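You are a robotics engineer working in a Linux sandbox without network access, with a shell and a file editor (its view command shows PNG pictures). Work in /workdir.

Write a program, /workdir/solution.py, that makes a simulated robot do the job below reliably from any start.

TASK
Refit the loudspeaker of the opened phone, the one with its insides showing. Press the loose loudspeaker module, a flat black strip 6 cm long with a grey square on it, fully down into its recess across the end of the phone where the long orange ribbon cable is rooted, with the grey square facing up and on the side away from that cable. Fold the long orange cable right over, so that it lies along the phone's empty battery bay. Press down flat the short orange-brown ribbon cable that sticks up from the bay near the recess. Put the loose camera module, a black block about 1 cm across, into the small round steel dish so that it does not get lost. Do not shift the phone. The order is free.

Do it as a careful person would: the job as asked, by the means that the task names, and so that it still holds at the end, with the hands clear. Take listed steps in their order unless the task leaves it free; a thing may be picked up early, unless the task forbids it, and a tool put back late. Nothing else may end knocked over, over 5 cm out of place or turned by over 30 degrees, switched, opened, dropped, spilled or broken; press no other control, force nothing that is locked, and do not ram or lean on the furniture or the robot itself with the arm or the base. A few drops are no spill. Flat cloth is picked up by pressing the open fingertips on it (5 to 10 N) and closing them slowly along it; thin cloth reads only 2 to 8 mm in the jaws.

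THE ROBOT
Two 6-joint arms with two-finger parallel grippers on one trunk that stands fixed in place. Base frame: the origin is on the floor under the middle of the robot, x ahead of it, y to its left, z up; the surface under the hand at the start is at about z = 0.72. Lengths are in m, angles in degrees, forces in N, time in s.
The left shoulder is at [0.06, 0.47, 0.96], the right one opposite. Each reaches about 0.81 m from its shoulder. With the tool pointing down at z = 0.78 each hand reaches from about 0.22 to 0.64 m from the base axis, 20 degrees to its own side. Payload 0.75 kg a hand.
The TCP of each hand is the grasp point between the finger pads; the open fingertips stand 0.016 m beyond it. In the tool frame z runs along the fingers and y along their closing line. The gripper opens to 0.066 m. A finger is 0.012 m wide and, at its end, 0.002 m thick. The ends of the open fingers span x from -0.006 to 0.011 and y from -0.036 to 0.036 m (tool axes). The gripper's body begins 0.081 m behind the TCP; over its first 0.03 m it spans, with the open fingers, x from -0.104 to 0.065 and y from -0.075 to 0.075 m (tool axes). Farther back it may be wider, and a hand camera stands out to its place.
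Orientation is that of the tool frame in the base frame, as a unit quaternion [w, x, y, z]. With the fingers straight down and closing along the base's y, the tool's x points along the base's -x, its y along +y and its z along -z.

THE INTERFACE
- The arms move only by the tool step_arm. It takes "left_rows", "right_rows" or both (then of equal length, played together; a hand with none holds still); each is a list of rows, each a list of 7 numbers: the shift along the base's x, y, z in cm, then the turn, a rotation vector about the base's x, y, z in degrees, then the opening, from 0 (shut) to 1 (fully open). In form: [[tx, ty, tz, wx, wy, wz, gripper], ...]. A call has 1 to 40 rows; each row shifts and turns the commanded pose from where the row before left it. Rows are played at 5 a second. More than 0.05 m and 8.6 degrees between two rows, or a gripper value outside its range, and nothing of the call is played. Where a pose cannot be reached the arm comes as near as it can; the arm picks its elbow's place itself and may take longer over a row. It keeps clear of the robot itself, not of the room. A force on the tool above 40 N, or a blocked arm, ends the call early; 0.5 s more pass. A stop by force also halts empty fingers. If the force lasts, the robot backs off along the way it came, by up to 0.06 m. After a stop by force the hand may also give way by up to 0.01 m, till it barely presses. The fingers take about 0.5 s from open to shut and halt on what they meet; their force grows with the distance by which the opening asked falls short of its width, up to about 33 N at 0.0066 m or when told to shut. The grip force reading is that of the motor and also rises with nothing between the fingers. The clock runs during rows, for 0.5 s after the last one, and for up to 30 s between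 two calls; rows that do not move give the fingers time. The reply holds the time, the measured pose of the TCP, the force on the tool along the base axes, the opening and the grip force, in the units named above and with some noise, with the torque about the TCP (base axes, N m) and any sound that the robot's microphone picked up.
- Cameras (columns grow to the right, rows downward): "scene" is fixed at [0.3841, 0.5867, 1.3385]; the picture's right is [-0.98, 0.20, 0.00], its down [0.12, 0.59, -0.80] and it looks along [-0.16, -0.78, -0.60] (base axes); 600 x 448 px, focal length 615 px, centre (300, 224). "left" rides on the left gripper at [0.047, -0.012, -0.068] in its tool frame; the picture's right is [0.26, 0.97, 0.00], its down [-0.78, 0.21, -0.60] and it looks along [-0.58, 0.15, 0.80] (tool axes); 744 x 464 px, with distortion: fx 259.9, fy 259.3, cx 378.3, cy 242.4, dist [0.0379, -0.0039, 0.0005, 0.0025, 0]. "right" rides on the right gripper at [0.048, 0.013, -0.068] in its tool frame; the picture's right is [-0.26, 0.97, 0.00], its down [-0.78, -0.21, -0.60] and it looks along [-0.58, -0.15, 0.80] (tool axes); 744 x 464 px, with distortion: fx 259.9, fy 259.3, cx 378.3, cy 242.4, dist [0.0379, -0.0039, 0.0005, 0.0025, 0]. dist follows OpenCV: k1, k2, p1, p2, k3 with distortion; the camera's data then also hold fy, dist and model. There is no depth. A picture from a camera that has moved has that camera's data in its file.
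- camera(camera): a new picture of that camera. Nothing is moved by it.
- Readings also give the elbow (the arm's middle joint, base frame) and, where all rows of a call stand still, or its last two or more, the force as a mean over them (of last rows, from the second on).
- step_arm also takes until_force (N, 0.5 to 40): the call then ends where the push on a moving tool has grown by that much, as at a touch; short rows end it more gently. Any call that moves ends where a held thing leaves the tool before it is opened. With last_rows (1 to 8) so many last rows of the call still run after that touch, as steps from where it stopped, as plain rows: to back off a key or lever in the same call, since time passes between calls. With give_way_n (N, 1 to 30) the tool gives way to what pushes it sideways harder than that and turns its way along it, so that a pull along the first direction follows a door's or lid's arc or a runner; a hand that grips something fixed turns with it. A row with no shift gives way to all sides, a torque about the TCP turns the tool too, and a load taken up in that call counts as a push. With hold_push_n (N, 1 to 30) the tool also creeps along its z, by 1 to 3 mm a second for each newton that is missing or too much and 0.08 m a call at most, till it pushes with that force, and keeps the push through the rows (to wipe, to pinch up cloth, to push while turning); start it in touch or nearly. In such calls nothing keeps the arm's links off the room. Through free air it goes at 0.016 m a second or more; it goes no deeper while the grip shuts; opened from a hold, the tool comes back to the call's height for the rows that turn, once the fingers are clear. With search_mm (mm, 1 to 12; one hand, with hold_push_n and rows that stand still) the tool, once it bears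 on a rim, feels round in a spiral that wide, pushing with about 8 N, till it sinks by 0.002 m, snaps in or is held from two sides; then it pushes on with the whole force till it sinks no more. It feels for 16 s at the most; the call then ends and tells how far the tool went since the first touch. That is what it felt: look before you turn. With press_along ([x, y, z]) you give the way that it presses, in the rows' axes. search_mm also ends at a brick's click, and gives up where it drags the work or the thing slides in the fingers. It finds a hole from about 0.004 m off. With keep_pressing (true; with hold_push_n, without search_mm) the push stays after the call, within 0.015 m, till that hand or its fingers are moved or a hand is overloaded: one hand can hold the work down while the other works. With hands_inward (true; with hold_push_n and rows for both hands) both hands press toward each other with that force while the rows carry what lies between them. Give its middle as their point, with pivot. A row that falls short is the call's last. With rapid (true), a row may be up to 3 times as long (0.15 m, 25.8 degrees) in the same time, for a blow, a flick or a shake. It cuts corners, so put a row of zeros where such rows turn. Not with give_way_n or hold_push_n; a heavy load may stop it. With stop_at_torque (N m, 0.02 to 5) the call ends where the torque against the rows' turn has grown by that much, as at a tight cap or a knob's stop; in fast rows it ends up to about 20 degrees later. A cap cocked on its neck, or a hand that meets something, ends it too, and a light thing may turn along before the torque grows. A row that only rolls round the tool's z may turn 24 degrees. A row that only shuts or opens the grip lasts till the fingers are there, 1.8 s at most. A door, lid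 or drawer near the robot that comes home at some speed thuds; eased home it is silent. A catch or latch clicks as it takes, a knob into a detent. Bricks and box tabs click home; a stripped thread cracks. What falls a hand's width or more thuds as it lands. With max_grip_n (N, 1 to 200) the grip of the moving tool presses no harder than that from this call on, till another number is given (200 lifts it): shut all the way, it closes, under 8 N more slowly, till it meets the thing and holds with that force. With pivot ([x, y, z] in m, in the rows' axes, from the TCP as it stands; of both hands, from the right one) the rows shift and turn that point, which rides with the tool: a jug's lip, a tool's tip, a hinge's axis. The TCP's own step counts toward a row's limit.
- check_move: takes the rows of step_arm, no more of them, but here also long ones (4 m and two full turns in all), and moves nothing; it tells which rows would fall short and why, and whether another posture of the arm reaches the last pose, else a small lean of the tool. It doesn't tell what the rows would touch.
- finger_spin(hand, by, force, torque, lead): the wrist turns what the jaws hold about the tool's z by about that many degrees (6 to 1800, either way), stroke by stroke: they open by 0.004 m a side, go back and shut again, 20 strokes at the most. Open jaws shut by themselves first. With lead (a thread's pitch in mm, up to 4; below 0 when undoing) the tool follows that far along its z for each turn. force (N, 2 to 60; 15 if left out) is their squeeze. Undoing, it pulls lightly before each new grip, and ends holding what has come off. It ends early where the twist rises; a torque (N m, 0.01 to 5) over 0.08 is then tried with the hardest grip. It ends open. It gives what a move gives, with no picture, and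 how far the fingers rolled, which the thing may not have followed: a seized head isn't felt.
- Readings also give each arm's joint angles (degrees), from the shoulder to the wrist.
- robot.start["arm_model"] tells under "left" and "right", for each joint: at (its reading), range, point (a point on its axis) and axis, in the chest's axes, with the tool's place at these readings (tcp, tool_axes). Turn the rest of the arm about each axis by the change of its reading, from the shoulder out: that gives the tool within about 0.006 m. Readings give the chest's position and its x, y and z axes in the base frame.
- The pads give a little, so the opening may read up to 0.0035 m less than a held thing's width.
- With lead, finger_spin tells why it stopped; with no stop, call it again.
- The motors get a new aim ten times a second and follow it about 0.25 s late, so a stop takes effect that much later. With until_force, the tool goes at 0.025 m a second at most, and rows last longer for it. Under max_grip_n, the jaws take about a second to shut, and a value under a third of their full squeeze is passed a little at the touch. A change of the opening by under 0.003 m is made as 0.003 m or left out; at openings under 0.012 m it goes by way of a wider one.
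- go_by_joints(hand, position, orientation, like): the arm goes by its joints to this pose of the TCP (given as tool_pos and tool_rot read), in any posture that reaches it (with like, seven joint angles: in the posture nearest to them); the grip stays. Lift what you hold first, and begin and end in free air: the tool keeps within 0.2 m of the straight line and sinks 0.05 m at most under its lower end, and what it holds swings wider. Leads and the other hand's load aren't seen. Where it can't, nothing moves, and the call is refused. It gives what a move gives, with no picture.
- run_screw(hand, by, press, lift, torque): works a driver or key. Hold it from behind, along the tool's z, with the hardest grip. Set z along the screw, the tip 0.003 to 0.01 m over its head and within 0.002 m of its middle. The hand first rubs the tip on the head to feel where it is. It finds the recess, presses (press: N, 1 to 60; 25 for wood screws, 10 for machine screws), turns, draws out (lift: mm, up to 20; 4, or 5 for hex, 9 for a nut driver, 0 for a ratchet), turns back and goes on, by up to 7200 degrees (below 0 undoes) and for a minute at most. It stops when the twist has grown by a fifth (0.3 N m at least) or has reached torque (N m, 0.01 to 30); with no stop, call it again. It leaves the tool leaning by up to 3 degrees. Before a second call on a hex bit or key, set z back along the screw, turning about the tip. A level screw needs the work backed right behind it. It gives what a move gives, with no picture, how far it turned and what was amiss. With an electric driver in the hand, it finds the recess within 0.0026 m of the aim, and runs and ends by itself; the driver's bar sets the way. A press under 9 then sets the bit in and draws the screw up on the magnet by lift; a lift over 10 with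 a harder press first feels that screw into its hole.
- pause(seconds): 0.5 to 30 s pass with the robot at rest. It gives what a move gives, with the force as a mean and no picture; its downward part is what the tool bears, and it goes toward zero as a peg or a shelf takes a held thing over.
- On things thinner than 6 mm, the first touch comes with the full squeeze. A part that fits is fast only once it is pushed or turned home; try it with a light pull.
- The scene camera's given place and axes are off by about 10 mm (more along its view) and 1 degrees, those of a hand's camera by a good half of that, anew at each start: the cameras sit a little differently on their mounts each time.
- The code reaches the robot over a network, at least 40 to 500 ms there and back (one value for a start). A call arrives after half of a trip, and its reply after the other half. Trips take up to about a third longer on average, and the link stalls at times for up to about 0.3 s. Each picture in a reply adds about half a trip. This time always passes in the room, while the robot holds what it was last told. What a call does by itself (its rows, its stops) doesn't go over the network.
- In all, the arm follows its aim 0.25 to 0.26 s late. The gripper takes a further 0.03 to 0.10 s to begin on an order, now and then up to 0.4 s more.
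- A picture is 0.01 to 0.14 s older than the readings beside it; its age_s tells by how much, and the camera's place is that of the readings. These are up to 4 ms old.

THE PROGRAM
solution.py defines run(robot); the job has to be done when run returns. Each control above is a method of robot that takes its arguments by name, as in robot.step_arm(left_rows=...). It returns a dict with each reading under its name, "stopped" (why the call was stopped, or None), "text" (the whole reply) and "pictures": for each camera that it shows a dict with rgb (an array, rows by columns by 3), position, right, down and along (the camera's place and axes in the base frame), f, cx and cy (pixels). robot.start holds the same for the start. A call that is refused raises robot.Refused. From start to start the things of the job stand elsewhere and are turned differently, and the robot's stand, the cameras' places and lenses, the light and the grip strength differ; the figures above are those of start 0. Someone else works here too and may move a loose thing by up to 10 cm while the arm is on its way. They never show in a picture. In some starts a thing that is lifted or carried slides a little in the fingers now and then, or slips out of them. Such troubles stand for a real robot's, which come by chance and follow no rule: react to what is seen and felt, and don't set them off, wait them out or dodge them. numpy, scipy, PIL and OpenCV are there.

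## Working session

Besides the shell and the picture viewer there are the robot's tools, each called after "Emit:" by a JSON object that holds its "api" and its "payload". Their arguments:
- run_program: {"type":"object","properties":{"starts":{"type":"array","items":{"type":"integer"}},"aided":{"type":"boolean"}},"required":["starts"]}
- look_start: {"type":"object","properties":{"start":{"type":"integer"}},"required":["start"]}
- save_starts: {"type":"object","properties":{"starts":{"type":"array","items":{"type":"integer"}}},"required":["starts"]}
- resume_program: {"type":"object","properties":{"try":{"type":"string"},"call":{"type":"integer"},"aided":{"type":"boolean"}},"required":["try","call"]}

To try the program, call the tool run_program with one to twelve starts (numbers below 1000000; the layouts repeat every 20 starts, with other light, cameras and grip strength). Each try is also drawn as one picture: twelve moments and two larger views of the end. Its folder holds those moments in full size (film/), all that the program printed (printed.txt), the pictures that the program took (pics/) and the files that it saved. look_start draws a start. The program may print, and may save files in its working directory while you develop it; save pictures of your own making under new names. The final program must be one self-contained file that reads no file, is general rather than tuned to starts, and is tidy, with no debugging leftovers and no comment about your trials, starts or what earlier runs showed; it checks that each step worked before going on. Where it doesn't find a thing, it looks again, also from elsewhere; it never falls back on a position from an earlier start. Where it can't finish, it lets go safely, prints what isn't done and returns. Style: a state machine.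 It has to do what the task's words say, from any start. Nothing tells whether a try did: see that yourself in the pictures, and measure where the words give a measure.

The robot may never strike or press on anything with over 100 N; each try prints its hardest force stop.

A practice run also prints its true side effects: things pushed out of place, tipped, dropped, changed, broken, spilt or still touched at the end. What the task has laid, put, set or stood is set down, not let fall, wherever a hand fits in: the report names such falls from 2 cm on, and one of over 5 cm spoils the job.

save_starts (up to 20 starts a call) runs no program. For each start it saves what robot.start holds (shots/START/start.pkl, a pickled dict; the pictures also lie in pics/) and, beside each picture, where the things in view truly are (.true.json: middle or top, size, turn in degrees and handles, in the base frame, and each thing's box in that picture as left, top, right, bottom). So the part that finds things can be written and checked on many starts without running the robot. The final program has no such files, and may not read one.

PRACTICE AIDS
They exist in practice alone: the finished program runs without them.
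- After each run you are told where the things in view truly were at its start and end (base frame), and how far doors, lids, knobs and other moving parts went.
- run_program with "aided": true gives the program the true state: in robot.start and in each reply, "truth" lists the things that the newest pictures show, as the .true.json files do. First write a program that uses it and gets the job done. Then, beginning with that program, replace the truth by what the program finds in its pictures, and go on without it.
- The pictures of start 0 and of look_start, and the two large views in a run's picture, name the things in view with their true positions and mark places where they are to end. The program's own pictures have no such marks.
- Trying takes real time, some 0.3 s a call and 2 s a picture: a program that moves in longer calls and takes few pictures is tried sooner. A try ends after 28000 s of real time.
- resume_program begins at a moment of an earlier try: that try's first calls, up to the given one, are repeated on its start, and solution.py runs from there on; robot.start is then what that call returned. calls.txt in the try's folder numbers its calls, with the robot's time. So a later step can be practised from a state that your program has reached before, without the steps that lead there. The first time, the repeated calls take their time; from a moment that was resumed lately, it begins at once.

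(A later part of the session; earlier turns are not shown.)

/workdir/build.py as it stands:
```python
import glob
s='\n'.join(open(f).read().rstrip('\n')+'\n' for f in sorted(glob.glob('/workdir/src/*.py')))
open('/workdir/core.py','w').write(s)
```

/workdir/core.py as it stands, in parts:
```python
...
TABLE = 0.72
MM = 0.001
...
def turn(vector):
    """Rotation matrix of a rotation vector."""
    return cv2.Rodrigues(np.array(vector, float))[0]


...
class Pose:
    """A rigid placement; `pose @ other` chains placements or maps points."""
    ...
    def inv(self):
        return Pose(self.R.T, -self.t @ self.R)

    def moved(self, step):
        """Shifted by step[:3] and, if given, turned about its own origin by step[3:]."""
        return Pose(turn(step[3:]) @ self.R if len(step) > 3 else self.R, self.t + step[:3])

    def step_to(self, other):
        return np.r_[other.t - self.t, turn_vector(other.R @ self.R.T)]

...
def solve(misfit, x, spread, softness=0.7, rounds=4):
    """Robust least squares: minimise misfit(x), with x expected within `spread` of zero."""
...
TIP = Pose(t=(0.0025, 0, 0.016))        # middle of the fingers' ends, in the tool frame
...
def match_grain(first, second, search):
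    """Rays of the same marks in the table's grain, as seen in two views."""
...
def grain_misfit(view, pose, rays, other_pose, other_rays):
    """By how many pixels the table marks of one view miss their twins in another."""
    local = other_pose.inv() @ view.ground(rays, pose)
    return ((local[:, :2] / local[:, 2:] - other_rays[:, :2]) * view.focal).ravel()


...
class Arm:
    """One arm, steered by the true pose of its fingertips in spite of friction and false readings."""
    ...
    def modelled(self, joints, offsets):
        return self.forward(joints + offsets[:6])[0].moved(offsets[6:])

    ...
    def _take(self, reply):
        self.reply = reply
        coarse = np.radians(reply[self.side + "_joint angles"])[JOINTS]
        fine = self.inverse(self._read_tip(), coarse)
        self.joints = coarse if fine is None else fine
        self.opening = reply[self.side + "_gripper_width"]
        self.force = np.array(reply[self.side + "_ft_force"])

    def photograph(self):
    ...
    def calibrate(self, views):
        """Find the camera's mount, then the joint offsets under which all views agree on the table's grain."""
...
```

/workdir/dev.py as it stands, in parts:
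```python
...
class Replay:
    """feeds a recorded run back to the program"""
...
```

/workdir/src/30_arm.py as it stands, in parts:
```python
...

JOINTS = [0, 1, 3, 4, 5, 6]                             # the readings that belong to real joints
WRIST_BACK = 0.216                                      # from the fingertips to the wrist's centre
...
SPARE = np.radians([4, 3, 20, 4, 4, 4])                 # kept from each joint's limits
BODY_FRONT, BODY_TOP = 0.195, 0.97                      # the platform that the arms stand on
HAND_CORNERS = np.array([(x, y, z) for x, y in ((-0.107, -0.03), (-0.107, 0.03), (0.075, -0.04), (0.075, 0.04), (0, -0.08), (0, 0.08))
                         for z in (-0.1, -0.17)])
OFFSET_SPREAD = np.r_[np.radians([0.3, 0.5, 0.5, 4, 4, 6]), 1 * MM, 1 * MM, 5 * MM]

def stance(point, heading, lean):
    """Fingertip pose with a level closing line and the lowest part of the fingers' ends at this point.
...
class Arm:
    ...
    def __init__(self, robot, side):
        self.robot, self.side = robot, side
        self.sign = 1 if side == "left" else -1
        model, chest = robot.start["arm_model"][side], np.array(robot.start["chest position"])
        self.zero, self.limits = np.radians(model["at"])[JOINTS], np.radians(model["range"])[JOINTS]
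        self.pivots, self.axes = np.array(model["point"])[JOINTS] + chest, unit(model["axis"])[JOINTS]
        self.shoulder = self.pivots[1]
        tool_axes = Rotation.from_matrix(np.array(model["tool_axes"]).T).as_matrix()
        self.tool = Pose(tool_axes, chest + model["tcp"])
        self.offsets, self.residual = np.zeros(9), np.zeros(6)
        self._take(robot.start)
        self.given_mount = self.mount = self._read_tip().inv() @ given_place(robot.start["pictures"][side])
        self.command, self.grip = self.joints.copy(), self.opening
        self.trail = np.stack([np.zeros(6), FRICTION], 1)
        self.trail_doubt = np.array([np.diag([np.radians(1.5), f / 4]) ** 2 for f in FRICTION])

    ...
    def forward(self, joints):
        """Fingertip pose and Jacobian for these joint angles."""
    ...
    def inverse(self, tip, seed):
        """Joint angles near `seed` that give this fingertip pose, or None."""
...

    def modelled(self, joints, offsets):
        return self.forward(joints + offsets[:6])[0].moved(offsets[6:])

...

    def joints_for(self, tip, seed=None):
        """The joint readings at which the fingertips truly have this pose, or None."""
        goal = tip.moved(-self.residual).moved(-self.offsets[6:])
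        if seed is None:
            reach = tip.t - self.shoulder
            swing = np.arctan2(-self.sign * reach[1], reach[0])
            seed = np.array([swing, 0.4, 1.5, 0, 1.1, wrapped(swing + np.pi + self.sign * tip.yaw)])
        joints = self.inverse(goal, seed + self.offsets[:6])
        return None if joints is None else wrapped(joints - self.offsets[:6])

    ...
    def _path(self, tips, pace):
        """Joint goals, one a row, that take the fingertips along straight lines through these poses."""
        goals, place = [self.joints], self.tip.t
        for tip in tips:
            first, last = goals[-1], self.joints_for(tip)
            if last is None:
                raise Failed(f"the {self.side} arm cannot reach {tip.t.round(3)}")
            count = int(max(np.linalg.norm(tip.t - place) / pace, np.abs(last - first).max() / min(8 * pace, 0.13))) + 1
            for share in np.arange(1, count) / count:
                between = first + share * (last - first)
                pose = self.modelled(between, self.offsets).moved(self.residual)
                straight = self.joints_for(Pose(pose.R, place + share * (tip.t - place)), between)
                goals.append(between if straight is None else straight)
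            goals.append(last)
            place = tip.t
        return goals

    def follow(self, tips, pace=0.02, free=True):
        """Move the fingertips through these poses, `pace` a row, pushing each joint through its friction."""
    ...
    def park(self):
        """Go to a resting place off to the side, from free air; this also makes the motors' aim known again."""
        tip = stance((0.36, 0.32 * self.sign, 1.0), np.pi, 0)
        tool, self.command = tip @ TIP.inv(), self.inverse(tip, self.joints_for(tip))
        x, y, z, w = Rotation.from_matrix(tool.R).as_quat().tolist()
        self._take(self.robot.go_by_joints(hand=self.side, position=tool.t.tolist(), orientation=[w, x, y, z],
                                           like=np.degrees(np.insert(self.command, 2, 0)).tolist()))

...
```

```bash
cd /workdir && cat > load.py <<'E'
from core import *
from dev import *
import pickle,time
def load(run):
    """views of a recorded run, per arm, with truth"""
    R=Replay(run); arms={s:Arm(R,s) for s in ('left','right')}
    views=[]; T={}
    for t in R.start.get('truth',[]) or []: T[t['name']]=t
    for n,(name,kw,r) in enumerate(R.rec):
        T=dict(T)
        for t in r.get('truth',[]) or []: T[t['name']]=t
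        if name=='camera':
            if kw['camera']=='scene': continue
            a=arms[kw['camera']]; R.n=n; v=a.photograph(); v.truth=T; v.call=n+1; v.seen={t['name'] for t in r.get('truth',[]) or []}; views.append(v)
        elif 'left_tool_pos' in r:
            for a in arms.values(): a._take(r)
    try:
        for v,t in zip(views,pickle.load(open(run+'/tags.pkl','rb'))): v.tag=t[1]
    except FileNotFoundError: pass
    return arms,views
E
cat > t2.py <<'E'
from load import *
import sys
arms,views=load(sys.argv[1])
for a in arms.values():
    V=[v for v in views if v.arm is a]; S=[v for v in V if v.tag=='survey']
    print(a.side,a.calibrate(S))
    for v in V: v.pose=a.modelled(v.joints,a.offsets)@a.mount
    for search in (0.006,0.003):
        M=[(p,q,*match_grain(p,q,search)) for p,q in itertools.combinations(V,2)]; M=[m for m in M if len(m[2])]
        base={v:v.pose for v in V}
        def mis(x):
            P={v:base[v].moved(x[6*i:6*i+6]) for i,v in enumerate(V)}
            return np.concatenate([grain_misfit(p,P[p],r,P[q],t) for p,q,r,t in M])
        x=solve(mis,np.zeros(6*len(V)),np.tile([.002]*3+[.01]*3,len(V)),0.3)
        for i,v in enumerate(V): v.pose=base[v].moved(x[6*i:6*i+6])
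        print('free',np.median(np.abs(mis(x))),len(M))
    pickle.dump(([(v.joints,v.pose,v.tag) for v in V],[(V.index(p),V.index(q),r,t) for p,q,r,t in M],a.mount,a.offsets),open(sys.argv[1]+f'/ba_{a.side}.pkl','wb'))
    for v in V:
        e=(a.modelled(v.joints,a.offsets)@a.mount).step_to(v.pose); print(v.tag[:12].ljust(12),np.degrees(v.joints).round(0),(e[:3]*1000).round(1),np.degrees(e[3:]).round(2))
E
time python3 t2.py runs/007_start1
```

```text
left (np.float64(0.4663045976506558), [176, 112, 117, 69, 54, 174, 153, 162, 150, 173, 169, 169, 161, 163, 155])
free 0.17840934489206106 66
free 0.17171205892046498 66
survey       [49. 31. 74.  0. 77. 39.] [-2.   0.1 -1.2] [-0.   -0.4  -0.05]
survey       [ 50.  40.  60.  -7.  89. -40.] [-1.2  0.7 -0.4] [-0.06 -0.33 -0.03]
survey       [  53.   23.   91.  -23.   48. -125.] [-0.2 -0.6 -0.5] [ 0.   -0.24 -0.05]
survey       [  50.   39.   71.  -22.   40. -141.] [-0.2 -0.4  0.3] [ 0.05 -0.21 -0.04]
survey       [  63.   38.   70.  -21.   55. -127.] [ 0.3  0.1 -0.3] [ 0.02 -0.18 -0.05]
survey       [  51.   35.   74.   -0.   71. -104.] [ 0.4  0.  -0.7] [-0.1  -0.25 -0.03]
old loudspea [  47.   56.   49.   -5.   66. -130.] [ 0.3 -0.1  0.7] [-0.03 -0.25  0.03]
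old loudspea [  47.   60.   49.   -5.   62. -130.] [0.2 0.1 0.9] [ 0.   -0.26  0.01]
front camera [  53.   50.   61.   -6.   61. -123.] [ 0.7 -0.1  0.4] [-0.03 -0.23 -0.01]
front camera [  53.   54.   61.   -7.   58. -122.] [ 1.  -0.3  0.6] [-0.01 -0.23 -0.03]
steel screw  [  49.   65.   36.  -12.   50. -150.] [-0.2  0.3  1.4] [ 0.02 -0.21  0.04]
phone speake [  64.   48.   56.   -7.   70. -113.] [ 0.9  0.2 -0.4] [-0.06 -0.24 -0.03]
right (np.float64(0.38190391319949846), [50, 132, 51, 19, 54, 129, 101, 54, 87, 175, 157, 171, 103, 149, 151])
free 0.15344824885771638 43
free 0.14909582708336766 43
survey       [49. 31. 74.  0. 77. 39.] [-1.2 -1.6 -0.6] [ 0.32 -0.25  0.04]
survey       [ 50.  39.  62.  -7.  87. -40.] [ 0.3 -0.4 -0.3] [ 0.14 -0.18  0.05]
survey       [  52.   23.   92.  -22.   48. -126.] [-0.9  0.4 -0.5] [ 0.12 -0.4  -0.01]
survey       [  50.   38.   71.  -22.   40. -141.] [-1.   0.1  1. ] [ 0.12 -0.45 -0.02]
survey       [  62.   38.   70.  -20.   55. -129.] [-0.1  0.2 -0.8] [ 0.07 -0.3   0.01]
survey       [  51.   35.   74.   -1.   71. -104.] [-0.3  0.4 -0. ] [ 0.18 -0.36 -0.  ]
front camera [  58.   61.   41.   -9.   71. -121.] [1.1 0.3 0.3] [ 0.13 -0.27  0.04]
front camera [  58.   65.   40.  -10.   68. -120.] [ 1.3 -0.   0.9] [ 0.12 -0.31  0.01]
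steel screw  [  51.   61.   41.   -9.   70. -128.] [0.5 0.6 1. ] [ 0.11 -0.34  0.08]
phone speake [  61.   36.   78.   -6.   62. -117.] [ 0.4  0.  -0.8] [ 0.14 -0.31 -0.06]
real	0m34.152s
user	0m33.460s
sys	0m3.662s
```

```bash
cd /workdir && cat > t3.py <<'E'
from load import *
import sys
run=sys.argv[1]
arms,views=load(run)
for a in arms.values():
    P,M,mount,off=pickle.load(open(run+f'/ba_{a.side}.pkl','rb')); V=[v for v in views if v.arm is a]
    rad=np.radians
    def cam(q,x):
        J=a.forward(q)[1]
        # gravity-like terms: lever of tip and wrist
        tip=a.forward(q)[0]; wr=tip@(-Z*WRIST_BACK)
        lever=np.array([J[2,1],J[2,2],J[2,3],J[2,4]])
        dq=x[:6]+np.r_[0,x[17:21]*lever,0]
        t=a.forward(q+dq)[0].moved(x[6:9])
        t=Pose(turn([x[15],x[16],0]),(0,0,0))@Pose(t.R,t.t-(0.42,0,0.72)); t.t=t.t+(0.42,0,0.72)
        return t@Pose(turn(x[12:15]),x[9:12])@mount
    base=np.r_[rad([0.3,0.5,0.5,4,4,6]),1e-3,1e-3,5e-3,[1e-7]*12]
    def variant(**k):
        s=base.copy()
        if k.get('big'): s[:3]=rad(2)
        if k.get('mt'): s[9:12]=0.003
        if k.get('mr'): s[12:14]=rad(1)
        if k.get('tilt'): s[15:17]=rad(1)
        if k.get('grav'): s[17:21]=0.1
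        return s
    for k in ({},dict(big=1),dict(mt=1),dict(mr=1),dict(mt=1,mr=1),dict(tilt=1),dict(mt=1,mr=1,tilt=1),dict(mt=1,mr=1,big=1),dict(mt=1,mr=1,grav=1,big=1)):
        def mis(x):
            C=[cam(p[0],x) for p in P]
            return np.concatenate([grain_misfit(V[i],C[i],r[::4],C[j],t[::4]) for i,j,r,t in M])
        x=solve(mis,np.r_[off,np.zeros(12)],variant(**k),0.5,5)
        dz=np.array([cam(p[0],x).step_to(p[1]) for p in P])
        print(a.side,list(k),'med %.3f'%np.median(np.abs(mis(x))),'q',np.degrees(x[:6]).round(2),'z',(x[8]*1e3).round(1),'mt',(x[9:12]*1e3).round(1),'mr',np.degrees(x[12:14]).round(2),'tilt',np.degrees(x[15:17]).round(2),'g',x[17:].round(3),'sd',(dz[:,:3].std(0)*1e3).round(2),'dz',(dz[:,2].mean()*1e3).round(2))
E
time python3 t3.py runs/007_start1
```

```text
left [] med 0.510 q [ 0.    0.25  0.32 -3.17  1.21  0.1 ] z 0.7 mt [0. 0. 0.] mr [-0.  0.] tilt [-0. -0.] g [ 0.  0. -0.  0.] sd [0.76 0.42 0.55] dz -0.54
left ['big'] med 0.510 q [-0.    0.25  0.32 -3.17  1.21  0.1 ] z 0.7 mt [0. 0. 0.] mr [-0.  0.] tilt [-0. -0.] g [ 0.  0. -0.  0.] sd [0.76 0.42 0.55] dz -0.54
left ['mt'] med 0.324 q [-0.    0.3   0.16 -3.15  1.3  -0.  ] z -0.4 mt [ 1.   0.1 -0.9] mr [ 0. -0.] tilt [ 0. -0.] g [ 0.  0. -0.  0.] sd [0.39 0.39 0.53] dz -0.94
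left ['mr'] med 0.436 q [ 0.    0.23  0.42 -3.08  1.11  0.05] z 1.3 mt [ 0.  0. -0.] mr [-0.02  0.14] tilt [ 0. -0.] g [ 0. -0. -0. -0.] sd [0.89 0.49 0.58] dz -0.71
left ['mt', 'mr'] med 0.326 q [ 0.    0.28  0.13 -3.18  1.32  0.  ] z -0.5 mt [ 1.1  0.1 -0.8] mr [-0.01 -0.05] tilt [ 0. -0.] g [ 0.  0. -0.  0.] sd [0.31 0.43 0.51] dz -0.97
left ['tilt'] med 0.486 q [-0.    0.58  0.32 -3.14  1.18  0.09] z 4.0 mt [0. 0. 0.] mr [-0.  0.] tilt [-0.24 -0.3 ] g [ 0.  0. -0.  0.] sd [0.72 0.42 0.47] dz -0.35
left ['mt', 'mr', 'tilt'] med 0.279 q [ 0.    0.22  0.18 -3.11  1.28 -0.03] z -0.2 mt [ 1.2  0.2 -0.3] mr [-0.03 -0.06] tilt [ 0.23 -0.24] g [ 0.  0. -0.  0.] sd [0.44 0.43 0.35] dz -1.52
left ['mt', 'mr', 'big'] med 0.326 q [-0.    0.29  0.13 -3.18  1.32  0.  ] z -0.5 mt [ 1.1  0.1 -0.8] mr [-0.01 -0.05] tilt [ 0. -0.] g [ 0.  0. -0.  0.] sd [0.31 0.43 0.51] dz -0.96
left ['mt', 'mr', 'grav', 'big'] med 0.319 q [-0.    0.44 -0.08 -3.2   1.37 -0.01] z -0.4 mt [ 1.1  0.  -0.9] mr [-0.02 -0.06] tilt [ 0. -0.] g [ 0.003 -0.007 -0.004  0.011] sd [0.31 0.39 0.5 ] dz -0.98
right [] med 0.413 q [-0.    0.94 -0.45 -4.   -0.81  2.42] z 2.3 mt [ 0. -0.  0.] mr [0. 0.] tilt [-0. -0.] g [ 0.  0. -0.  0.] sd [0.74 0.59 0.64] dz -0.02
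right ['big'] med 0.414 q [ 0.    0.96 -0.45 -4.01 -0.8   2.42] z 2.4 mt [ 0. -0.  0.] mr [0. 0.] tilt [ 0. -0.] g [ 0.  0. -0.  0.] sd [0.74 0.59 0.65] dz -0.01
right ['mt'] med 0.342 q [ 0.    0.74 -0.35 -3.89 -0.86  2.28] z 2.3 mt [ 0.5 -0.7  1.2] mr [0. 0.] tilt [-0. -0.] g [-0. -0.  0.  0.] sd [0.56 0.47 0.52] dz -0.41
right ['mr'] med 0.368 q [ 0.    0.87 -0.38 -3.93 -0.71  2.36] z 2.2 mt [ 0. -0.  0.] mr [0.16 0.13] tilt [-0. -0.] g [-0.  0. -0.  0.] sd [0.78 0.76 0.66] dz -0.14
right ['mt', 'mr'] med 0.334 q [ 0.    0.76 -0.33 -3.87 -0.87  2.27] z 2.5 mt [ 0.3 -0.6  1. ] mr [0.02 0.06] tilt [-0. -0.] g [-0. -0. -0. -0.] sd [0.58 0.4  0.54] dz -0.42
right ['tilt'] med 0.346 q [-0.    1.08 -0.47 -3.96 -0.76  2.42] z 4.0 mt [ 0. -0.  0.] mr [0. 0.] tilt [ 0.1  -0.33] g [ 0.  0. -0.  0.] sd [0.57 0.61 0.48] dz -0.31
right ['mt', 'mr', 'tilt'] med 0.245 q [-0.    0.68 -0.3  -3.7  -0.88  2.22] z 3.2 mt [ 0.4 -0.9  1.6] mr [-0.01  0.06] tilt [-0.28 -0.47] g [-0. -0.  0. -0.] sd [0.36 0.36 0.35] dz -1.3
right ['mt', 'mr', 'big'] med 0.334 q [ 0.    0.77 -0.34 -3.87 -0.86  2.27] z 2.5 mt [ 0.3 -0.6  0.9] mr [0.02 0.06] tilt [-0. -0.] g [-0. -0. -0. -0.] sd [0.58 0.39 0.55] dz -0.41
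right ['mt', 'mr', 'grav', 'big'] med 0.311 q [-0.    0.18  0.1  -3.87 -0.9   2.24] z 2.4 mt [ 0.4 -0.8  1.5] mr [-0.01  0.08] tilt [-0. -0.] g [-0.011  0.013 -0.01  -0.014] sd [0.51 0.59 0.62] dz -0.71
real	0m10.390s
user	0m15.011s
sys	0m0.215s
```

```bash
cd /workdir && python3 - <<'E'
p='src/30_arm.py'; s=open(p).read()
s=s.replace("OFFSET_SPREAD = np.r_[np.radians([0.3, 0.5, 0.5, 4, 4, 6]), 1 * MM, 1 * MM, 5 * MM]",
"OFFSET_SPREAD = np.r_[np.radians([0.1, 0.7, 0.7, 4, 4, 6, 0.5, 0.5]), 5 * MM, [1.5 * MM] * 3]")
s=s.replace("        self.offsets, self.residual = np.zeros(9), np.zeros(6)\n","        self.offsets = np.zeros(12)     # six joints, tilt and height of the arm's foot, shift of the fingers\n")
a=s.index('    def modelled'); b=s.index('    def joints_for')
s=s[:a]+'''    def _corrections(self, offsets):
        tilt = turn((*offsets[6:8], 0))
        return Pose(tilt, WORK_CENTRE - tilt @ WORK_CENTRE + Z * offsets[8]), Pose(t=offsets[9:])

    def modelled(self, joints, offsets=None):
        """The true pose of the fingertips at these joint readings."""
        offsets = self.offsets if offsets is None else offsets
        foot, fingers = self._corrections(offsets)
        return foot @ self.forward(joints + offsets[:6])[0] @ fingers

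    @property
    def tip(self):
        return self.modelled(self.joints)

'''+s[b:]
s=s.replace("        goal = tip.moved(-self.residual).moved(-self.offsets[6:])\n","        foot, fingers = self._corrections(self.offsets)\n")
s=s.replace("joints = self.inverse(goal, seed + self.offsets[:6])","joints = self.inverse(foot.inv() @ tip @ fingers.inv(), seed + self.offsets[:6])")
s=s.replace('''                pose = self.modelled(between, self.offsets).moved(self.residual)
                straight = self.joints_for(Pose(pose.R, place''','''                straight = self.joints_for(Pose(self.modelled(between).R, place''')
s=s.replace("JOINTS = [","WORK_CENTRE = np.array([0.42, 0, TABLE])\nJOINTS = [",1)
open(p,'w').write(s)
E
python3 build.py; cp solution.py collect.py; cat > solution.py <<'E'
import sys,time,re; sys.path.insert(0,'/workdir')
from core import *
rad=np.radians
def run(robot):
    a=Arm(robot,'right'); b=Arm(robot,'left'); a.park(); b.park(); out=[]
    for h in (180,-135,-90,-45,0,30,90,135):
        a.follow([stance((0.40,-0.1,0.92),rad(h),0)],0.04)
        for lean in (-20,0,20):
          for z in (0.725,0.80):
            tip=stance((0.22,-0.08,z),rad(h),rad(lean))
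            mid=stance((0.40,-0.08,z),rad(h),rad(lean))
            c=a.forward(a.command)[0]; rows=[]
            for p,q in ((c,mid),(mid,tip)):
                st=(p@TIP.inv()).step_to(q@TIP.inv()); rows.append([*map(float,st[:3]*100),*map(float,np.degrees(st[3:])),1.0])
            r=robot.check_move(right_rows=rows); m=re.findall(r"row (\d): ([^;]*); short by ([\d.]+)",r['text'])
            front=(tip@HAND_CORNERS)[:,0].min()
            print(h,lean,z,[(k,w[-12:],d) for k,w,d in m],'model front',round(front+(float(m[-1][2]) if m else 0),3))
E
```

```text
(no output)
```

Emit:
{"api": "run_program", "payload": {"starts": [1]}}

```text
start 1: the program ran to its end; ended at 33 s after 59 calls; force stops 0; side effects: none; picture: runs/008_start1/film.png
truly, at the start (base frame, m): old loudspeaker module middle [0.487, 0.05, 0.722], turned -90.0 degrees; phone speaker seat top [0.342, -0.028, 0.722], turned -92.0 degrees; wide orange flat cable middle [0.375, -0.025, 0.742], turned to 60.0 degrees (shut 0.0, open 180.0); short brown flat cable middle [0.321, -0.002, 0.738], turned to 52.0 degrees (shut 0.0, open 100.0); front camera module middle [0.427, 0.03, 0.722], turned -126.0 degrees; steel screw dish middle [0.546, -0.02, 0.728], turned 23.0 degrees; wide cable plug middle [0.389, -0.062, 0.791], turned to -11.0 degrees (shut -25.0, open 1.0); wide cable middle middle [0.382, -0.042, 0.768], turned to -7.1 degrees (shut -25.0, open 1.0); old phone battery middle [0.408, -0.116, 0.722], turned -136.0 degrees; old phone battery pull tab middle [0.436, -0.144, 0.722], turned to -9.0 degrees (shut -9.0, open 180.0); old phone battery lead middle [0.43, -0.065, 0.723], turned to -0.1 degrees (shut -10.0, open 170.0); fine tweezer leaf middle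 [0.335, 0.168, 0.724], turned to 8.2 degrees (shut 0.0, open 8.0); fine tweezers middle [0.343, 0.175, 0.724], turned 1.0 degrees; opened phone middle [0.346, 0.033, 0.724], turned -92.0 degrees; new phone battery lead middle [0.567, -0.201, 0.723], turned to -0.1 degrees (shut -10.0, open 170.0); precision screwdriver middle [0.389, 0.194, 0.726], turned -37.0 degrees
truly, at the end (base frame, m): old loudspeaker module middle [0.487, 0.05, 0.722], turned -90.0 degrees; phone speaker seat top [0.342, -0.028, 0.722], turned -92.0 degrees; wide orange flat cable middle [0.375, -0.025, 0.742], turned to 60.0 degrees (shut 0.0, open 180.0); short brown flat cable middle [0.321, -0.002, 0.738], turned to 52.0 degrees (shut 0.0, open 100.0); front camera module middle [0.427, 0.03, 0.722], turned -126.0 degrees; steel screw dish middle [0.546, -0.02, 0.728], turned 23.0 degrees; wide cable plug middle [0.389, -0.062, 0.791], turned to -11.0 degrees (shut -25.0, open 1.0); wide cable middle middle [0.382, -0.042, 0.768], turned to -7.1 degrees (shut -25.0, open 1.0); old phone battery middle [0.408, -0.116, 0.722], turned -136.0 degrees; old phone battery lead middle [0.43, -0.065, 0.723], turned to -0.1 degrees (shut -10.0, open 170.0); old phone battery pull tab middle [0.436, -0.144, 0.722], turned to -9.0 degrees (shut -9.0, open 180.0); opened phone middle [0.346, 0.033, 0.724], turned -92.0 degrees; small steel bracket middle [0.442, 0.07, 0.72], turned -90.0 degrees; old blue toothbrush middle [0.347, 0.304, 0.727], turned -90.0 degrees; screen cleaner spray middle [0.49, 0.475, 0.832], turned 0.0 degrees; navy tin lid middle [0.449, 0.283, 0.736], turned -90.0 degrees
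truly, parts that move: wide orange flat cable turns from 0 (shut) to 180 (open) degrees: 60 at the start, 60 to 60 on the way, 60 at the end; short brown flat cable turns from 0 (shut) to 100 (open) degrees: 52 at the start, 52 to 52 on the way, 52 at the end; wide cable plug turns from -25 (shut) to 1 (open) degrees: -11 at the start, -11 to -11 on the way, -11 at the end; wide cable middle turns from -25 (shut) to 1 (open) degrees: -7.1 at the start, -7.1 to -7.1 on the way, -7.1 at the end; old phone battery pull tab turns from -9 (shut) to 180 (open) degrees: -9 at the start, -9 to -9 on the way, -9 at the end; old phone battery lead turns from -10 (shut) to 170 (open) degrees: -0.1 at the start, -0.1 to -0.1 on the way, -0.1 at the end; fine tweezer leaf turns from 0 (shut) to 8 (open) degrees: 8.2 at the start, 8.2 to 8.2 on the way, 8.2 at the end; new phone battery lead turns from -10 (shut) to 170 (open) degrees: -0.1 at the start, -0.1 to -0.1 on the way, -0.1 at the end
 "robot's body", '0.047')] model front 0.142
180 -20 0.8 [] model front 0.095
180 0 0.725 [('2', "robot's body", '0.021')] model front 0.166
180 0 0.8 [] model front 0.145
180 20 0.725 [] model front 0.18
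180 20 0.8 [] model front 0.18
-135 -20 0.725 [('2', "robot's body", '0.045')] model front 0.149
-135 -20 0.8 [('2', "robot's body", '0.012')] model front 0.116
-135 0 0.725 [('2', "robot's body", '0.021')] model front 0.16
-135 0 0.8 [] model front 0.139
-135 20 0.725 [('2', "robot's body", '0.004')] model front 0.167
-135 20 0.8 [] model front 0.163
-90 -20 0.725 [('2', "robot's body", '0.034')] model front 0.174
-90 -20 0.8 [('2', "robot's body", '0.011')] model front 0.151
-90 0 0.725 [('2', "robot's body", '0.034')] model front 0.174
-90 0 0.8 [('2', "robot's body", '0.008')] model front 0.148
-90 20 0.725 [('2', "robot's body", '0.034')] model front 0.174
-90 20 0.8 [('2', "robot's body", '0.011')] model front 0.151
-45 -20 0.725 [('2', "robot's body", '0.006')] model front 0.155
-45 -20 0.8 [] model front 0.149
-45 0 0.725 [('2', "robot's body", '0.043')] model front 0.166
-45 0 0.8 [('2', "robot's body", '0.005')] model front 0.128
-45 20 0.725 [('2', "robot's body", '0.079')] model front 0.168
-45 20 0.8 [('2', "robot's body", '0.018')] model front 0.107
0 -20 0.725 [] model front 0.15
0 -20 0.8 [] model front 0.15
0 0 0.725 [('2', "robot's body", '0.064')] model front 0.177
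0 0 0.8 [] model front 0.113
0 20 0.725 [('2', "robot's body", '0.109')] model front 0.174
0 20 0.8 [] model front 0.065
30 -20 0.725 [] model front 0.144
30 -20 0.8 [] model front 0.144
30 0 0.725 [('2', "robot's body", '0.055')] model front 0.167
30 0 0.8 [] model front 0.112
30 20 0.725 [('2', "robot's body", '0.097')] model front 0.168
30 20 0.8 [('2', "robot's body", '0.011')] model front 0.082
90 -20 0.725 [('2', "robot's body", '0.034')] model front 0.174
90 -20 0.8 [('2', "robot's body", '0.011')] model front 0.151
90 0 0.725 [('2', "robot's body", '0.034')] model front 0.174
90 0 0.8 [('2', "robot's body", '0.008')] model front 0.148
90 20 0.725 [('2', "robot's body", '0.034')] model front 0.174
90 20 0.8 [('2', "robot's body", '0.011')] model front 0.151
135 -20 0.725 [('2', "robot's body", '0.045')] model front 0.149
135 -20 0.8 [('2', "robot's body", '0.011')] model front 0.115
135 0 0.725 [('2', "robot's body", '0.021')] model front 0.16
135 0 0.8 [] model front 0.139
135 20 0.725 [('2', "robot's body", '0.004')] model front 0.167
135 20 0.8 [] model front 0.163
```

```bash
cd /workdir; cat runs/008*/printed.txt
```

```text
180 -20 0.725 [('2', "robot's body", '0.047')] model front 0.142
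180 -20 0.8 [] model front 0.095
180 0 0.725 [('2', "robot's body", '0.021')] model front 0.166
180 0 0.8 [] model front 0.145
180 20 0.725 [] model front 0.18
180 20 0.8 [] model front 0.18
-135 -20 0.725 [('2', "robot's body", '0.045')] model front 0.149
-135 -20 0.8 [('2', "robot's body", '0.012')] model front 0.116
-135 0 0.725 [('2', "robot's body", '0.021')] model front 0.16
-135 0 0.8 [] model front 0.139
-135 20 0.725 [('2', "robot's body", '0.004')] model front 0.167
-135 20 0.8 [] model front 0.163
-90 -20 0.725 [('2', "robot's body", '0.034')] model front 0.174
-90 -20 0.8 [('2', "robot's body", '0.011')] model front 0.151
-90 0 0.725 [('2', "robot's body", '0.034')] model front 0.174
-90 0 0.8 [('2', "robot's body", '0.008')] model front 0.148
-90 20 0.725 [('2', "robot's body", '0.034')] model front 0.174
-90 20 0.8 [('2', "robot's body", '0.011')] model front 0.151
-45 -20 0.725 [('2', "robot's body", '0.006')] model front 0.155
-45 -20 0.8 [] model front 0.149
-45 0 0.725 [('2', "robot's body", '0.043')] model front 0.166
-45 0 0.8 [('2', "robot's body", '0.005')] model front 0.128
-45 20 0.725 [('2', "robot's body", '0.079')] model front 0.168
-45 20 0.8 [('2', "robot's body", '0.018')] model front 0.107
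0 -20 0.725 [] model front 0.15
0 -20 0.8 [] model front 0.15
0 0 0.725 [('2', "robot's body", '0.064')] model front 0.177
0 0 0.8 [] model front 0.113
0 20 0.725 [('2', "robot's body", '0.109')] model front 0.174
0 20 0.8 [] model front 0.065
30 -20 0.725 [] model front 0.144
30 -20 0.8 [] model front 0.144
30 0 0.725 [('2', "robot's body", '0.055')] model front 0.167
30 0 0.8 [] model front 0.112
30 20 0.725 [('2', "robot's body", '0.097')] model front 0.168
30 20 0.8 [('2', "robot's body", '0.011')] model front 0.082
90 -20 0.725 [('2', "robot's body", '0.034')] model front 0.174
90 -20 0.8 [('2', "robot's body", '0.011')] model front 0.151
90 0 0.725 [('2', "robot's body", '0.034')] model front 0.174
90 0 0.8 [('2', "robot's body", '0.008')] model front 0.148
90 20 0.725 [('2', "robot's body", '0.034')] model front 0.174
90 20 0.8 [('2', "robot's body", '0.011')] model front 0.151
135 -20 0.725 [('2', "robot's body", '0.045')] model front 0.149
135 -20 0.8 [('2', "robot's body", '0.011')] model front 0.115
135 0 0.725 [('2', "robot's body", '0.021')] model front 0.16
135 0 0.8 [] model front 0.139
135 20 0.725 [('2', "robot's body", '0.004')] model front 0.167
135 20 0.8 [] model front 0.163
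```

```bash
cd /workdir && sed -i 's/BODY_FRONT, BODY_TOP = 0.195, 0.97 /BODY_FRONT, BODY_TOP = 0.187, 0.92 /' src/30_arm.py && python3 build.py && sed -i 's/np.degrees(a.offsets\[:6\]).round(2),(a.offsets\[6:\]\*1000).round(1)/np.degrees(a.offsets[:8]).round(2),(a.offsets[8:]*1000).round(1)/' collect.py && cp collect.py solution.py
```

```text
(no output)
```

Emit:
{"api": "run_program", "payload": {"starts": [0,2,3,4,8,10,11,12,17,19], "aided": true}}

```text
start 0: the program ran to its end; ended at 113 s after 60 calls; force stops 0; side effects: none; picture: runs/009_start0/film.png
truly, at the start (base frame, m): old loudspeaker module middle [0.437, 0.05, 0.722], turned -90.0 degrees; phone speaker seat top [0.292, -0.028, 0.722], turned -92.0 degrees; wide orange flat cable middle [0.325, -0.025, 0.742], turned to 60.0 degrees (shut 0.0, open 180.0); front camera module middle [0.499, 0.002, 0.722], turned -49.0 degrees; steel screw dish middle [0.471, -0.061, 0.728], turned -14.0 degrees; wide cable plug middle [0.339, -0.061, 0.791], turned to -11.0 degrees (shut -25.0, open 1.0); wide cable middle middle [0.332, -0.042, 0.768], turned to -7.1 degrees (shut -25.0, open 1.0); old phone battery pull tab middle [0.386, -0.144, 0.722], turned to -9.0 degrees (shut -9.0, open 180.0); swivel cap middle [0.385, 0.158, 0.728], turned to 0.0 degrees (shut 0.0, open 360.0); blue flux box middle [0.461, 0.244, 0.75], turned -46.0 degrees; precision screwdriver middle [0.339, 0.194, 0.726], turned -37.0 degrees; old phone battery middle [0.358, -0.116, 0.722], turned -136.0 degrees; sim eject pin middle [0.367, 0.206, 0.72], turned -90.0 degrees; solder paste box middle [0.428, 0.263, 0.738], turned -115.0 degrees; white pry card middle [0.419, 0.163, 0.72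], turned -90.0 degrees; navy tin lid middle [0.399, 0.283, 0.736], turned -90.0 degrees
truly, at the end (base frame, m): old loudspeaker module middle [0.437, 0.05, 0.722], turned -90.0 degrees; phone speaker seat top [0.292, -0.028, 0.722], turned -92.0 degrees; wide orange flat cable middle [0.325, -0.025, 0.742], turned to 60.0 degrees (shut 0.0, open 180.0); short brown flat cable middle [0.271, -0.002, 0.738], turned to 52.0 degrees (shut 0.0, open 100.0); front camera module middle [0.499, 0.002, 0.722], turned -49.0 degrees; steel screw dish middle [0.471, -0.061, 0.728], turned -14.0 degrees; ports drawer middle [0.499, -0.333, 0.839], slid to 0.0 (shut 0.0, open 0.105); brackets drawer middle [0.499, -0.333, 0.788], slid to 0.0 (shut 0.0, open 0.105); small parts cabinet middle [0.495, -0.42, 0.798], turned 90.0 degrees; stickers box middle [0.473, 0.342, 0.754], turned -45.0 degrees; solder paste box middle [0.428, 0.263, 0.738], turned -115.0 degrees; blue flux box middle [0.461, 0.244, 0.75], turned -46.0 degrees; wipes box middle [0.502, 0.305, 0.761], turned -47.0 degrees; clear parts tub middle [0.46, 0.298, 0.75], turned -46.0 degrees; old blue toothbrush middle [0.297, 0.304, 0.727], turned -90.0 degrees; ribbed pry tool middle [0.301, 0.235, 0.724], turned 171.0 degrees
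truly, parts that move: wide orange flat cable turns from 0 (shut) to 180 (open) degrees: 60 at the start, 60 to 60 on the way, 60 at the end; wide cable plug turns from -25 (shut) to 1 (open) degrees: -11 at the start, -11 to -11 on the way, -11 at the end; wide cable middle turns from -25 (shut) to 1 (open) degrees: -7.1 at the start, -7.1 to -7.1 on the way, -7.1 at the end; old phone battery pull tab turns from -9 (shut) to 180 (open) degrees: -9 at the start, -9 to -9 on the way, -9 at the end; swivel cap turns from 0 (shut) to 360 (open) degrees: 0 at the start, 0 to 0 on the way, 0 at the end; screen cleaner spray trigger turns from 0 (shut) to 20 (open) degrees: -0 at the start, -0 to -0 on the way, -0 at the end; fine tweezer leaf turns from 0 (shut) to 8 (open) degrees: 8.2 at the start, 8.2 to 8.2 on the way, 8.2 at the end; perforated tweezer leaf turns from 0 (shut) to 2 (open) degrees: 1.7 at the start, 1.7 to 1.7 on the way, 1.7 at the end
left (np.float64(0.17930939691500283), [84, 51, 53, 26, 30, 181, 125, 148, 122, 99, 121, 102, 52, 62, 83]) [-0.   -0.21  0.38  0.27 -1.92  1.06 -0.06 -0.02] [-0.2  1.4 -0.7 -0.3] mount [-7.   5.9 12.1  4.3 -1.  -2.1] 6.5
right (np.float64(0.18742637248811223), [70, 62, 66, 45, 41, 129, 84, 101, 129, 105, 66, 95, 156, 162, 146]) [ 0.   -0.58  0.1   3.12 -0.22  2.54 -0.3   0.19] [-2.   0.1  0.2  0.7] mount [-0.2 -4.2 -1.4  2.9 -5.1 -1.4] 6.1

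start 2: the program ran to its end; ended at 152 s after 60 calls; force stops 0; side effects: none; picture: runs/009_start2/film.png
truly, at the start (base frame, m): old loudspeaker module middle [0.537, 0.1, 0.722], turned -90.0 degrees; phone speaker seat top [0.392, 0.022, 0.722], turned -92.0 degrees; wide orange flat cable middle [0.425, 0.025, 0.742], turned to 60.0 degrees (shut 0.0, open 180.0); short brown flat cable middle [0.371, 0.048, 0.738], turned to 52.0 degrees (shut 0.0, open 100.0); front camera module middle [0.556, 0.136, 0.722], turned 135.0 degrees; steel screw dish middle [0.544, -0.03, 0.728], turned 0.0 degrees; wide cable plug middle [0.439, -0.012, 0.791], turned to -11.0 degrees (shut -25.0, open 1.0); wide cable middle middle [0.432, 0.008, 0.768], turned to -7.1 degrees (shut -25.0, open 1.0); old phone battery middle [0.458, -0.066, 0.722], turned -136.0 degrees; old phone battery pull tab middle [0.486, -0.094, 0.722], turned to -9.0 degrees (shut -9.0, open 180.0); old phone battery lead middle [0.48, -0.015, 0.723], turned to -0.1 degrees (shut -10.0, open 170.0); opened phone middle [0.396, 0.083, 0.724], turned -92.0 degrees; brackets drawer middle [0.599, -0.283, 0.788], slid to 0.0 (shut 0.0, open 0.105); new phone battery lead middle [0.617, -0.151, 0.723], turned to -0.1 degrees (shut -10.0, open 170.0); fine tweezer leaf middle [0.385, 0.218, 0.724], turned to 8.2 degrees (shut 0.0, open 8.0); fine tweezers middle [0.393, 0.225, 0.724], turned 1.0 degrees
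truly, at the end (base frame, m): old loudspeaker module middle [0.537, 0.1, 0.722], turned -90.0 degrees; phone speaker seat top [0.392, 0.022, 0.722], turned -92.0 degrees; wide orange flat cable middle [0.425, 0.025, 0.742], turned to 60.0 degrees (shut 0.0, open 180.0); short brown flat cable middle [0.371, 0.048, 0.738], turned to 52.0 degrees (shut 0.0, open 100.0); front camera module middle [0.556, 0.136, 0.722], turned 135.0 degrees; steel screw dish middle [0.544, -0.03, 0.728], turned 0.0 degrees; perforated tweezer leaf middle [0.391, 0.257, 0.726], turned to 1.7 degrees (shut 0.0, open 2.0); old blue toothbrush middle [0.397, 0.354, 0.727], turned -90.0 degrees; ribbed pry tool middle [0.401, 0.285, 0.724], turned 171.0 degrees; perforated tweezers middle [0.383, 0.262, 0.723], turned 147.0 degrees; fine tweezers middle [0.393, 0.225, 0.724], turned 1.0 degrees; fine tweezer leaf middle [0.385, 0.218, 0.724], turned to 8.2 degrees (shut 0.0, open 8.0); precision screwdriver middle [0.439, 0.244, 0.726], turned -37.0 degrees; navy tin lid middle [0.499, 0.333, 0.736], turned -90.0 degrees; small parts cabinet middle [0.595, -0.37, 0.798], turned 90.0 degrees; sim eject pin middle [0.467, 0.256, 0.72], turned -90.0 degrees
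truly, parts that move: wide orange flat cable turns from 0 (shut) to 180 (open) degrees: 60 at the start, 60 to 60 on the way, 60 at the end; short brown flat cable turns from 0 (shut) to 100 (open) degrees: 52 at the start, 52 to 52 on the way, 52 at the end; wide cable plug turns from -25 (shut) to 1 (open) degrees: -11 at the start, -11 to -11 on the way, -11 at the end; wide cable middle turns from -25 (shut) to 1 (open) degrees: -7.1 at the start, -7.1 to -7.1 on the way, -7.1 at the end; old phone battery pull tab turns from -9 (shut) to 180 (open) degrees: -9 at the start, -9 to -9 on the way, -9 at the end; old phone battery lead turns from -10 (shut) to 170 (open) degrees: -0.1 at the start, -0.1 to -0.1 on the way, -0.1 at the end; brackets drawer slides from 0 (shut) to 105 (open) mm: 0 at the start, 0 to 0 on the way, 0 at the end; new phone battery lead turns from -10 (shut) to 170 (open) degrees: -0.1 at the start, -0.1 to -0.1 on the way, -0.1 at the end
left (np.float64(0.23727111280096116), [177, 149, 152, 171, 169, 164, 162, 156, 153, 177, 174, 175, 167, 178, 156]) [ 0.   -0.13  0.07 -1.24  0.16 -0.37 -0.28  0.21] [ 0.   1.9 -0.5 -0.2] mount [ 1.8 -1.8 -3.2  2.8  4.2  7.7] 6.7
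right (np.float64(0.3030340716913017), [160, 156, 144, 80, 114, 80, 77, 127, 159, 174, 156, 171, 137, 147, 107]) [-0.    0.62 -0.23  1.48  1.62  1.05  0.38 -0.82] [ 4.9  1.  -0.2  0.6] mount [-7.3 -9.9 -3.7 -5.6  3.7 -5.6] 6.4

start 3: the program ran to its end; ended at 114 s after 55 calls; force stops 0; side effects: none; picture: runs/009_start3/film.png
truly, at the start (base frame, m): old loudspeaker module middle [0.487, -0.05, 0.722], turned -90.0 degrees; phone speaker seat top [0.342, -0.128, 0.722], turned -92.0 degrees; wide orange flat cable middle [0.375, -0.125, 0.742], turned to 60.0 degrees (shut 0.0, open 180.0); short brown flat cable middle [0.321, -0.102, 0.738], turned to 52.0 degrees (shut 0.0, open 100.0); front camera module middle [0.532, -0.003, 0.722], turned -30.0 degrees; steel screw dish middle [0.523, -0.245, 0.728], turned -177.0 degrees; ports drawer middle [0.549, -0.433, 0.839], slid to 0.0 (shut 0.0, open 0.105); fine tweezers middle [0.343, 0.075, 0.724], turned 1.0 degrees; fine tweezer leaf middle [0.335, 0.068, 0.724], turned to 8.2 degrees (shut 0.0, open 8.0); perforated tweezer leaf middle [0.341, 0.107, 0.726], turned to 1.7 degrees (shut 0.0, open 2.0); brackets drawer middle [0.549, -0.433, 0.788], slid to 0.0 (shut 0.0, open 0.105); precision screwdriver middle [0.388, 0.094, 0.726], turned -37.0 degrees; perforated tweezers middle [0.333, 0.112, 0.723], turned 147.0 degrees; ribbed pry tool middle [0.351, 0.135, 0.724], turned 171.0 degrees; swivel cap middle [0.435, 0.059, 0.728], turned to 0.0 degrees (shut 0.0, open 360.0); sim eject pin middle [0.417, 0.106, 0.72], turned -90.0 degrees
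truly, at the end (base frame, m): old loudspeaker module middle [0.487, -0.05, 0.722], turned -90.0 degrees; phone speaker seat top [0.342, -0.128, 0.722], turned -92.0 degrees; wide orange flat cable middle [0.375, -0.125, 0.742], turned to 60.0 degrees (shut 0.0, open 180.0); short brown flat cable middle [0.321, -0.102, 0.738], turned to 52.0 degrees (shut 0.0, open 100.0); front camera module middle [0.519, 0.072, 0.722], turned -30.0 degrees; steel screw dish middle [0.523, -0.245, 0.728], turned -177.0 degrees; wide cable plug middle [0.389, -0.161, 0.791], turned to -11.0 degrees (shut -25.0, open 1.0); ports drawer middle [0.549, -0.433, 0.839], slid to 0.0 (shut 0.0, open 0.105); wide cable middle middle [0.382, -0.142, 0.768], turned to -7.1 degrees (shut -25.0, open 1.0); old blue toothbrush middle [0.347, 0.204, 0.727], turned -90.0 degrees; old phone battery pull tab middle [0.436, -0.244, 0.722], turned to -9.0 degrees (shut -9.0, open 180.0); old phone battery middle [0.408, -0.216, 0.722], turned -136.0 degrees; stickers box middle [0.523, 0.243, 0.754], turned -45.0 degrees; navy tin lid middle [0.449, 0.183, 0.736], turned -90.0 degrees; amber heat tape roll middle [0.483, 0.208, 0.74], turned -90.0 degrees; brackets drawer middle [0.549, -0.433, 0.788], slid to 0.0 (shut 0.0, open 0.105)
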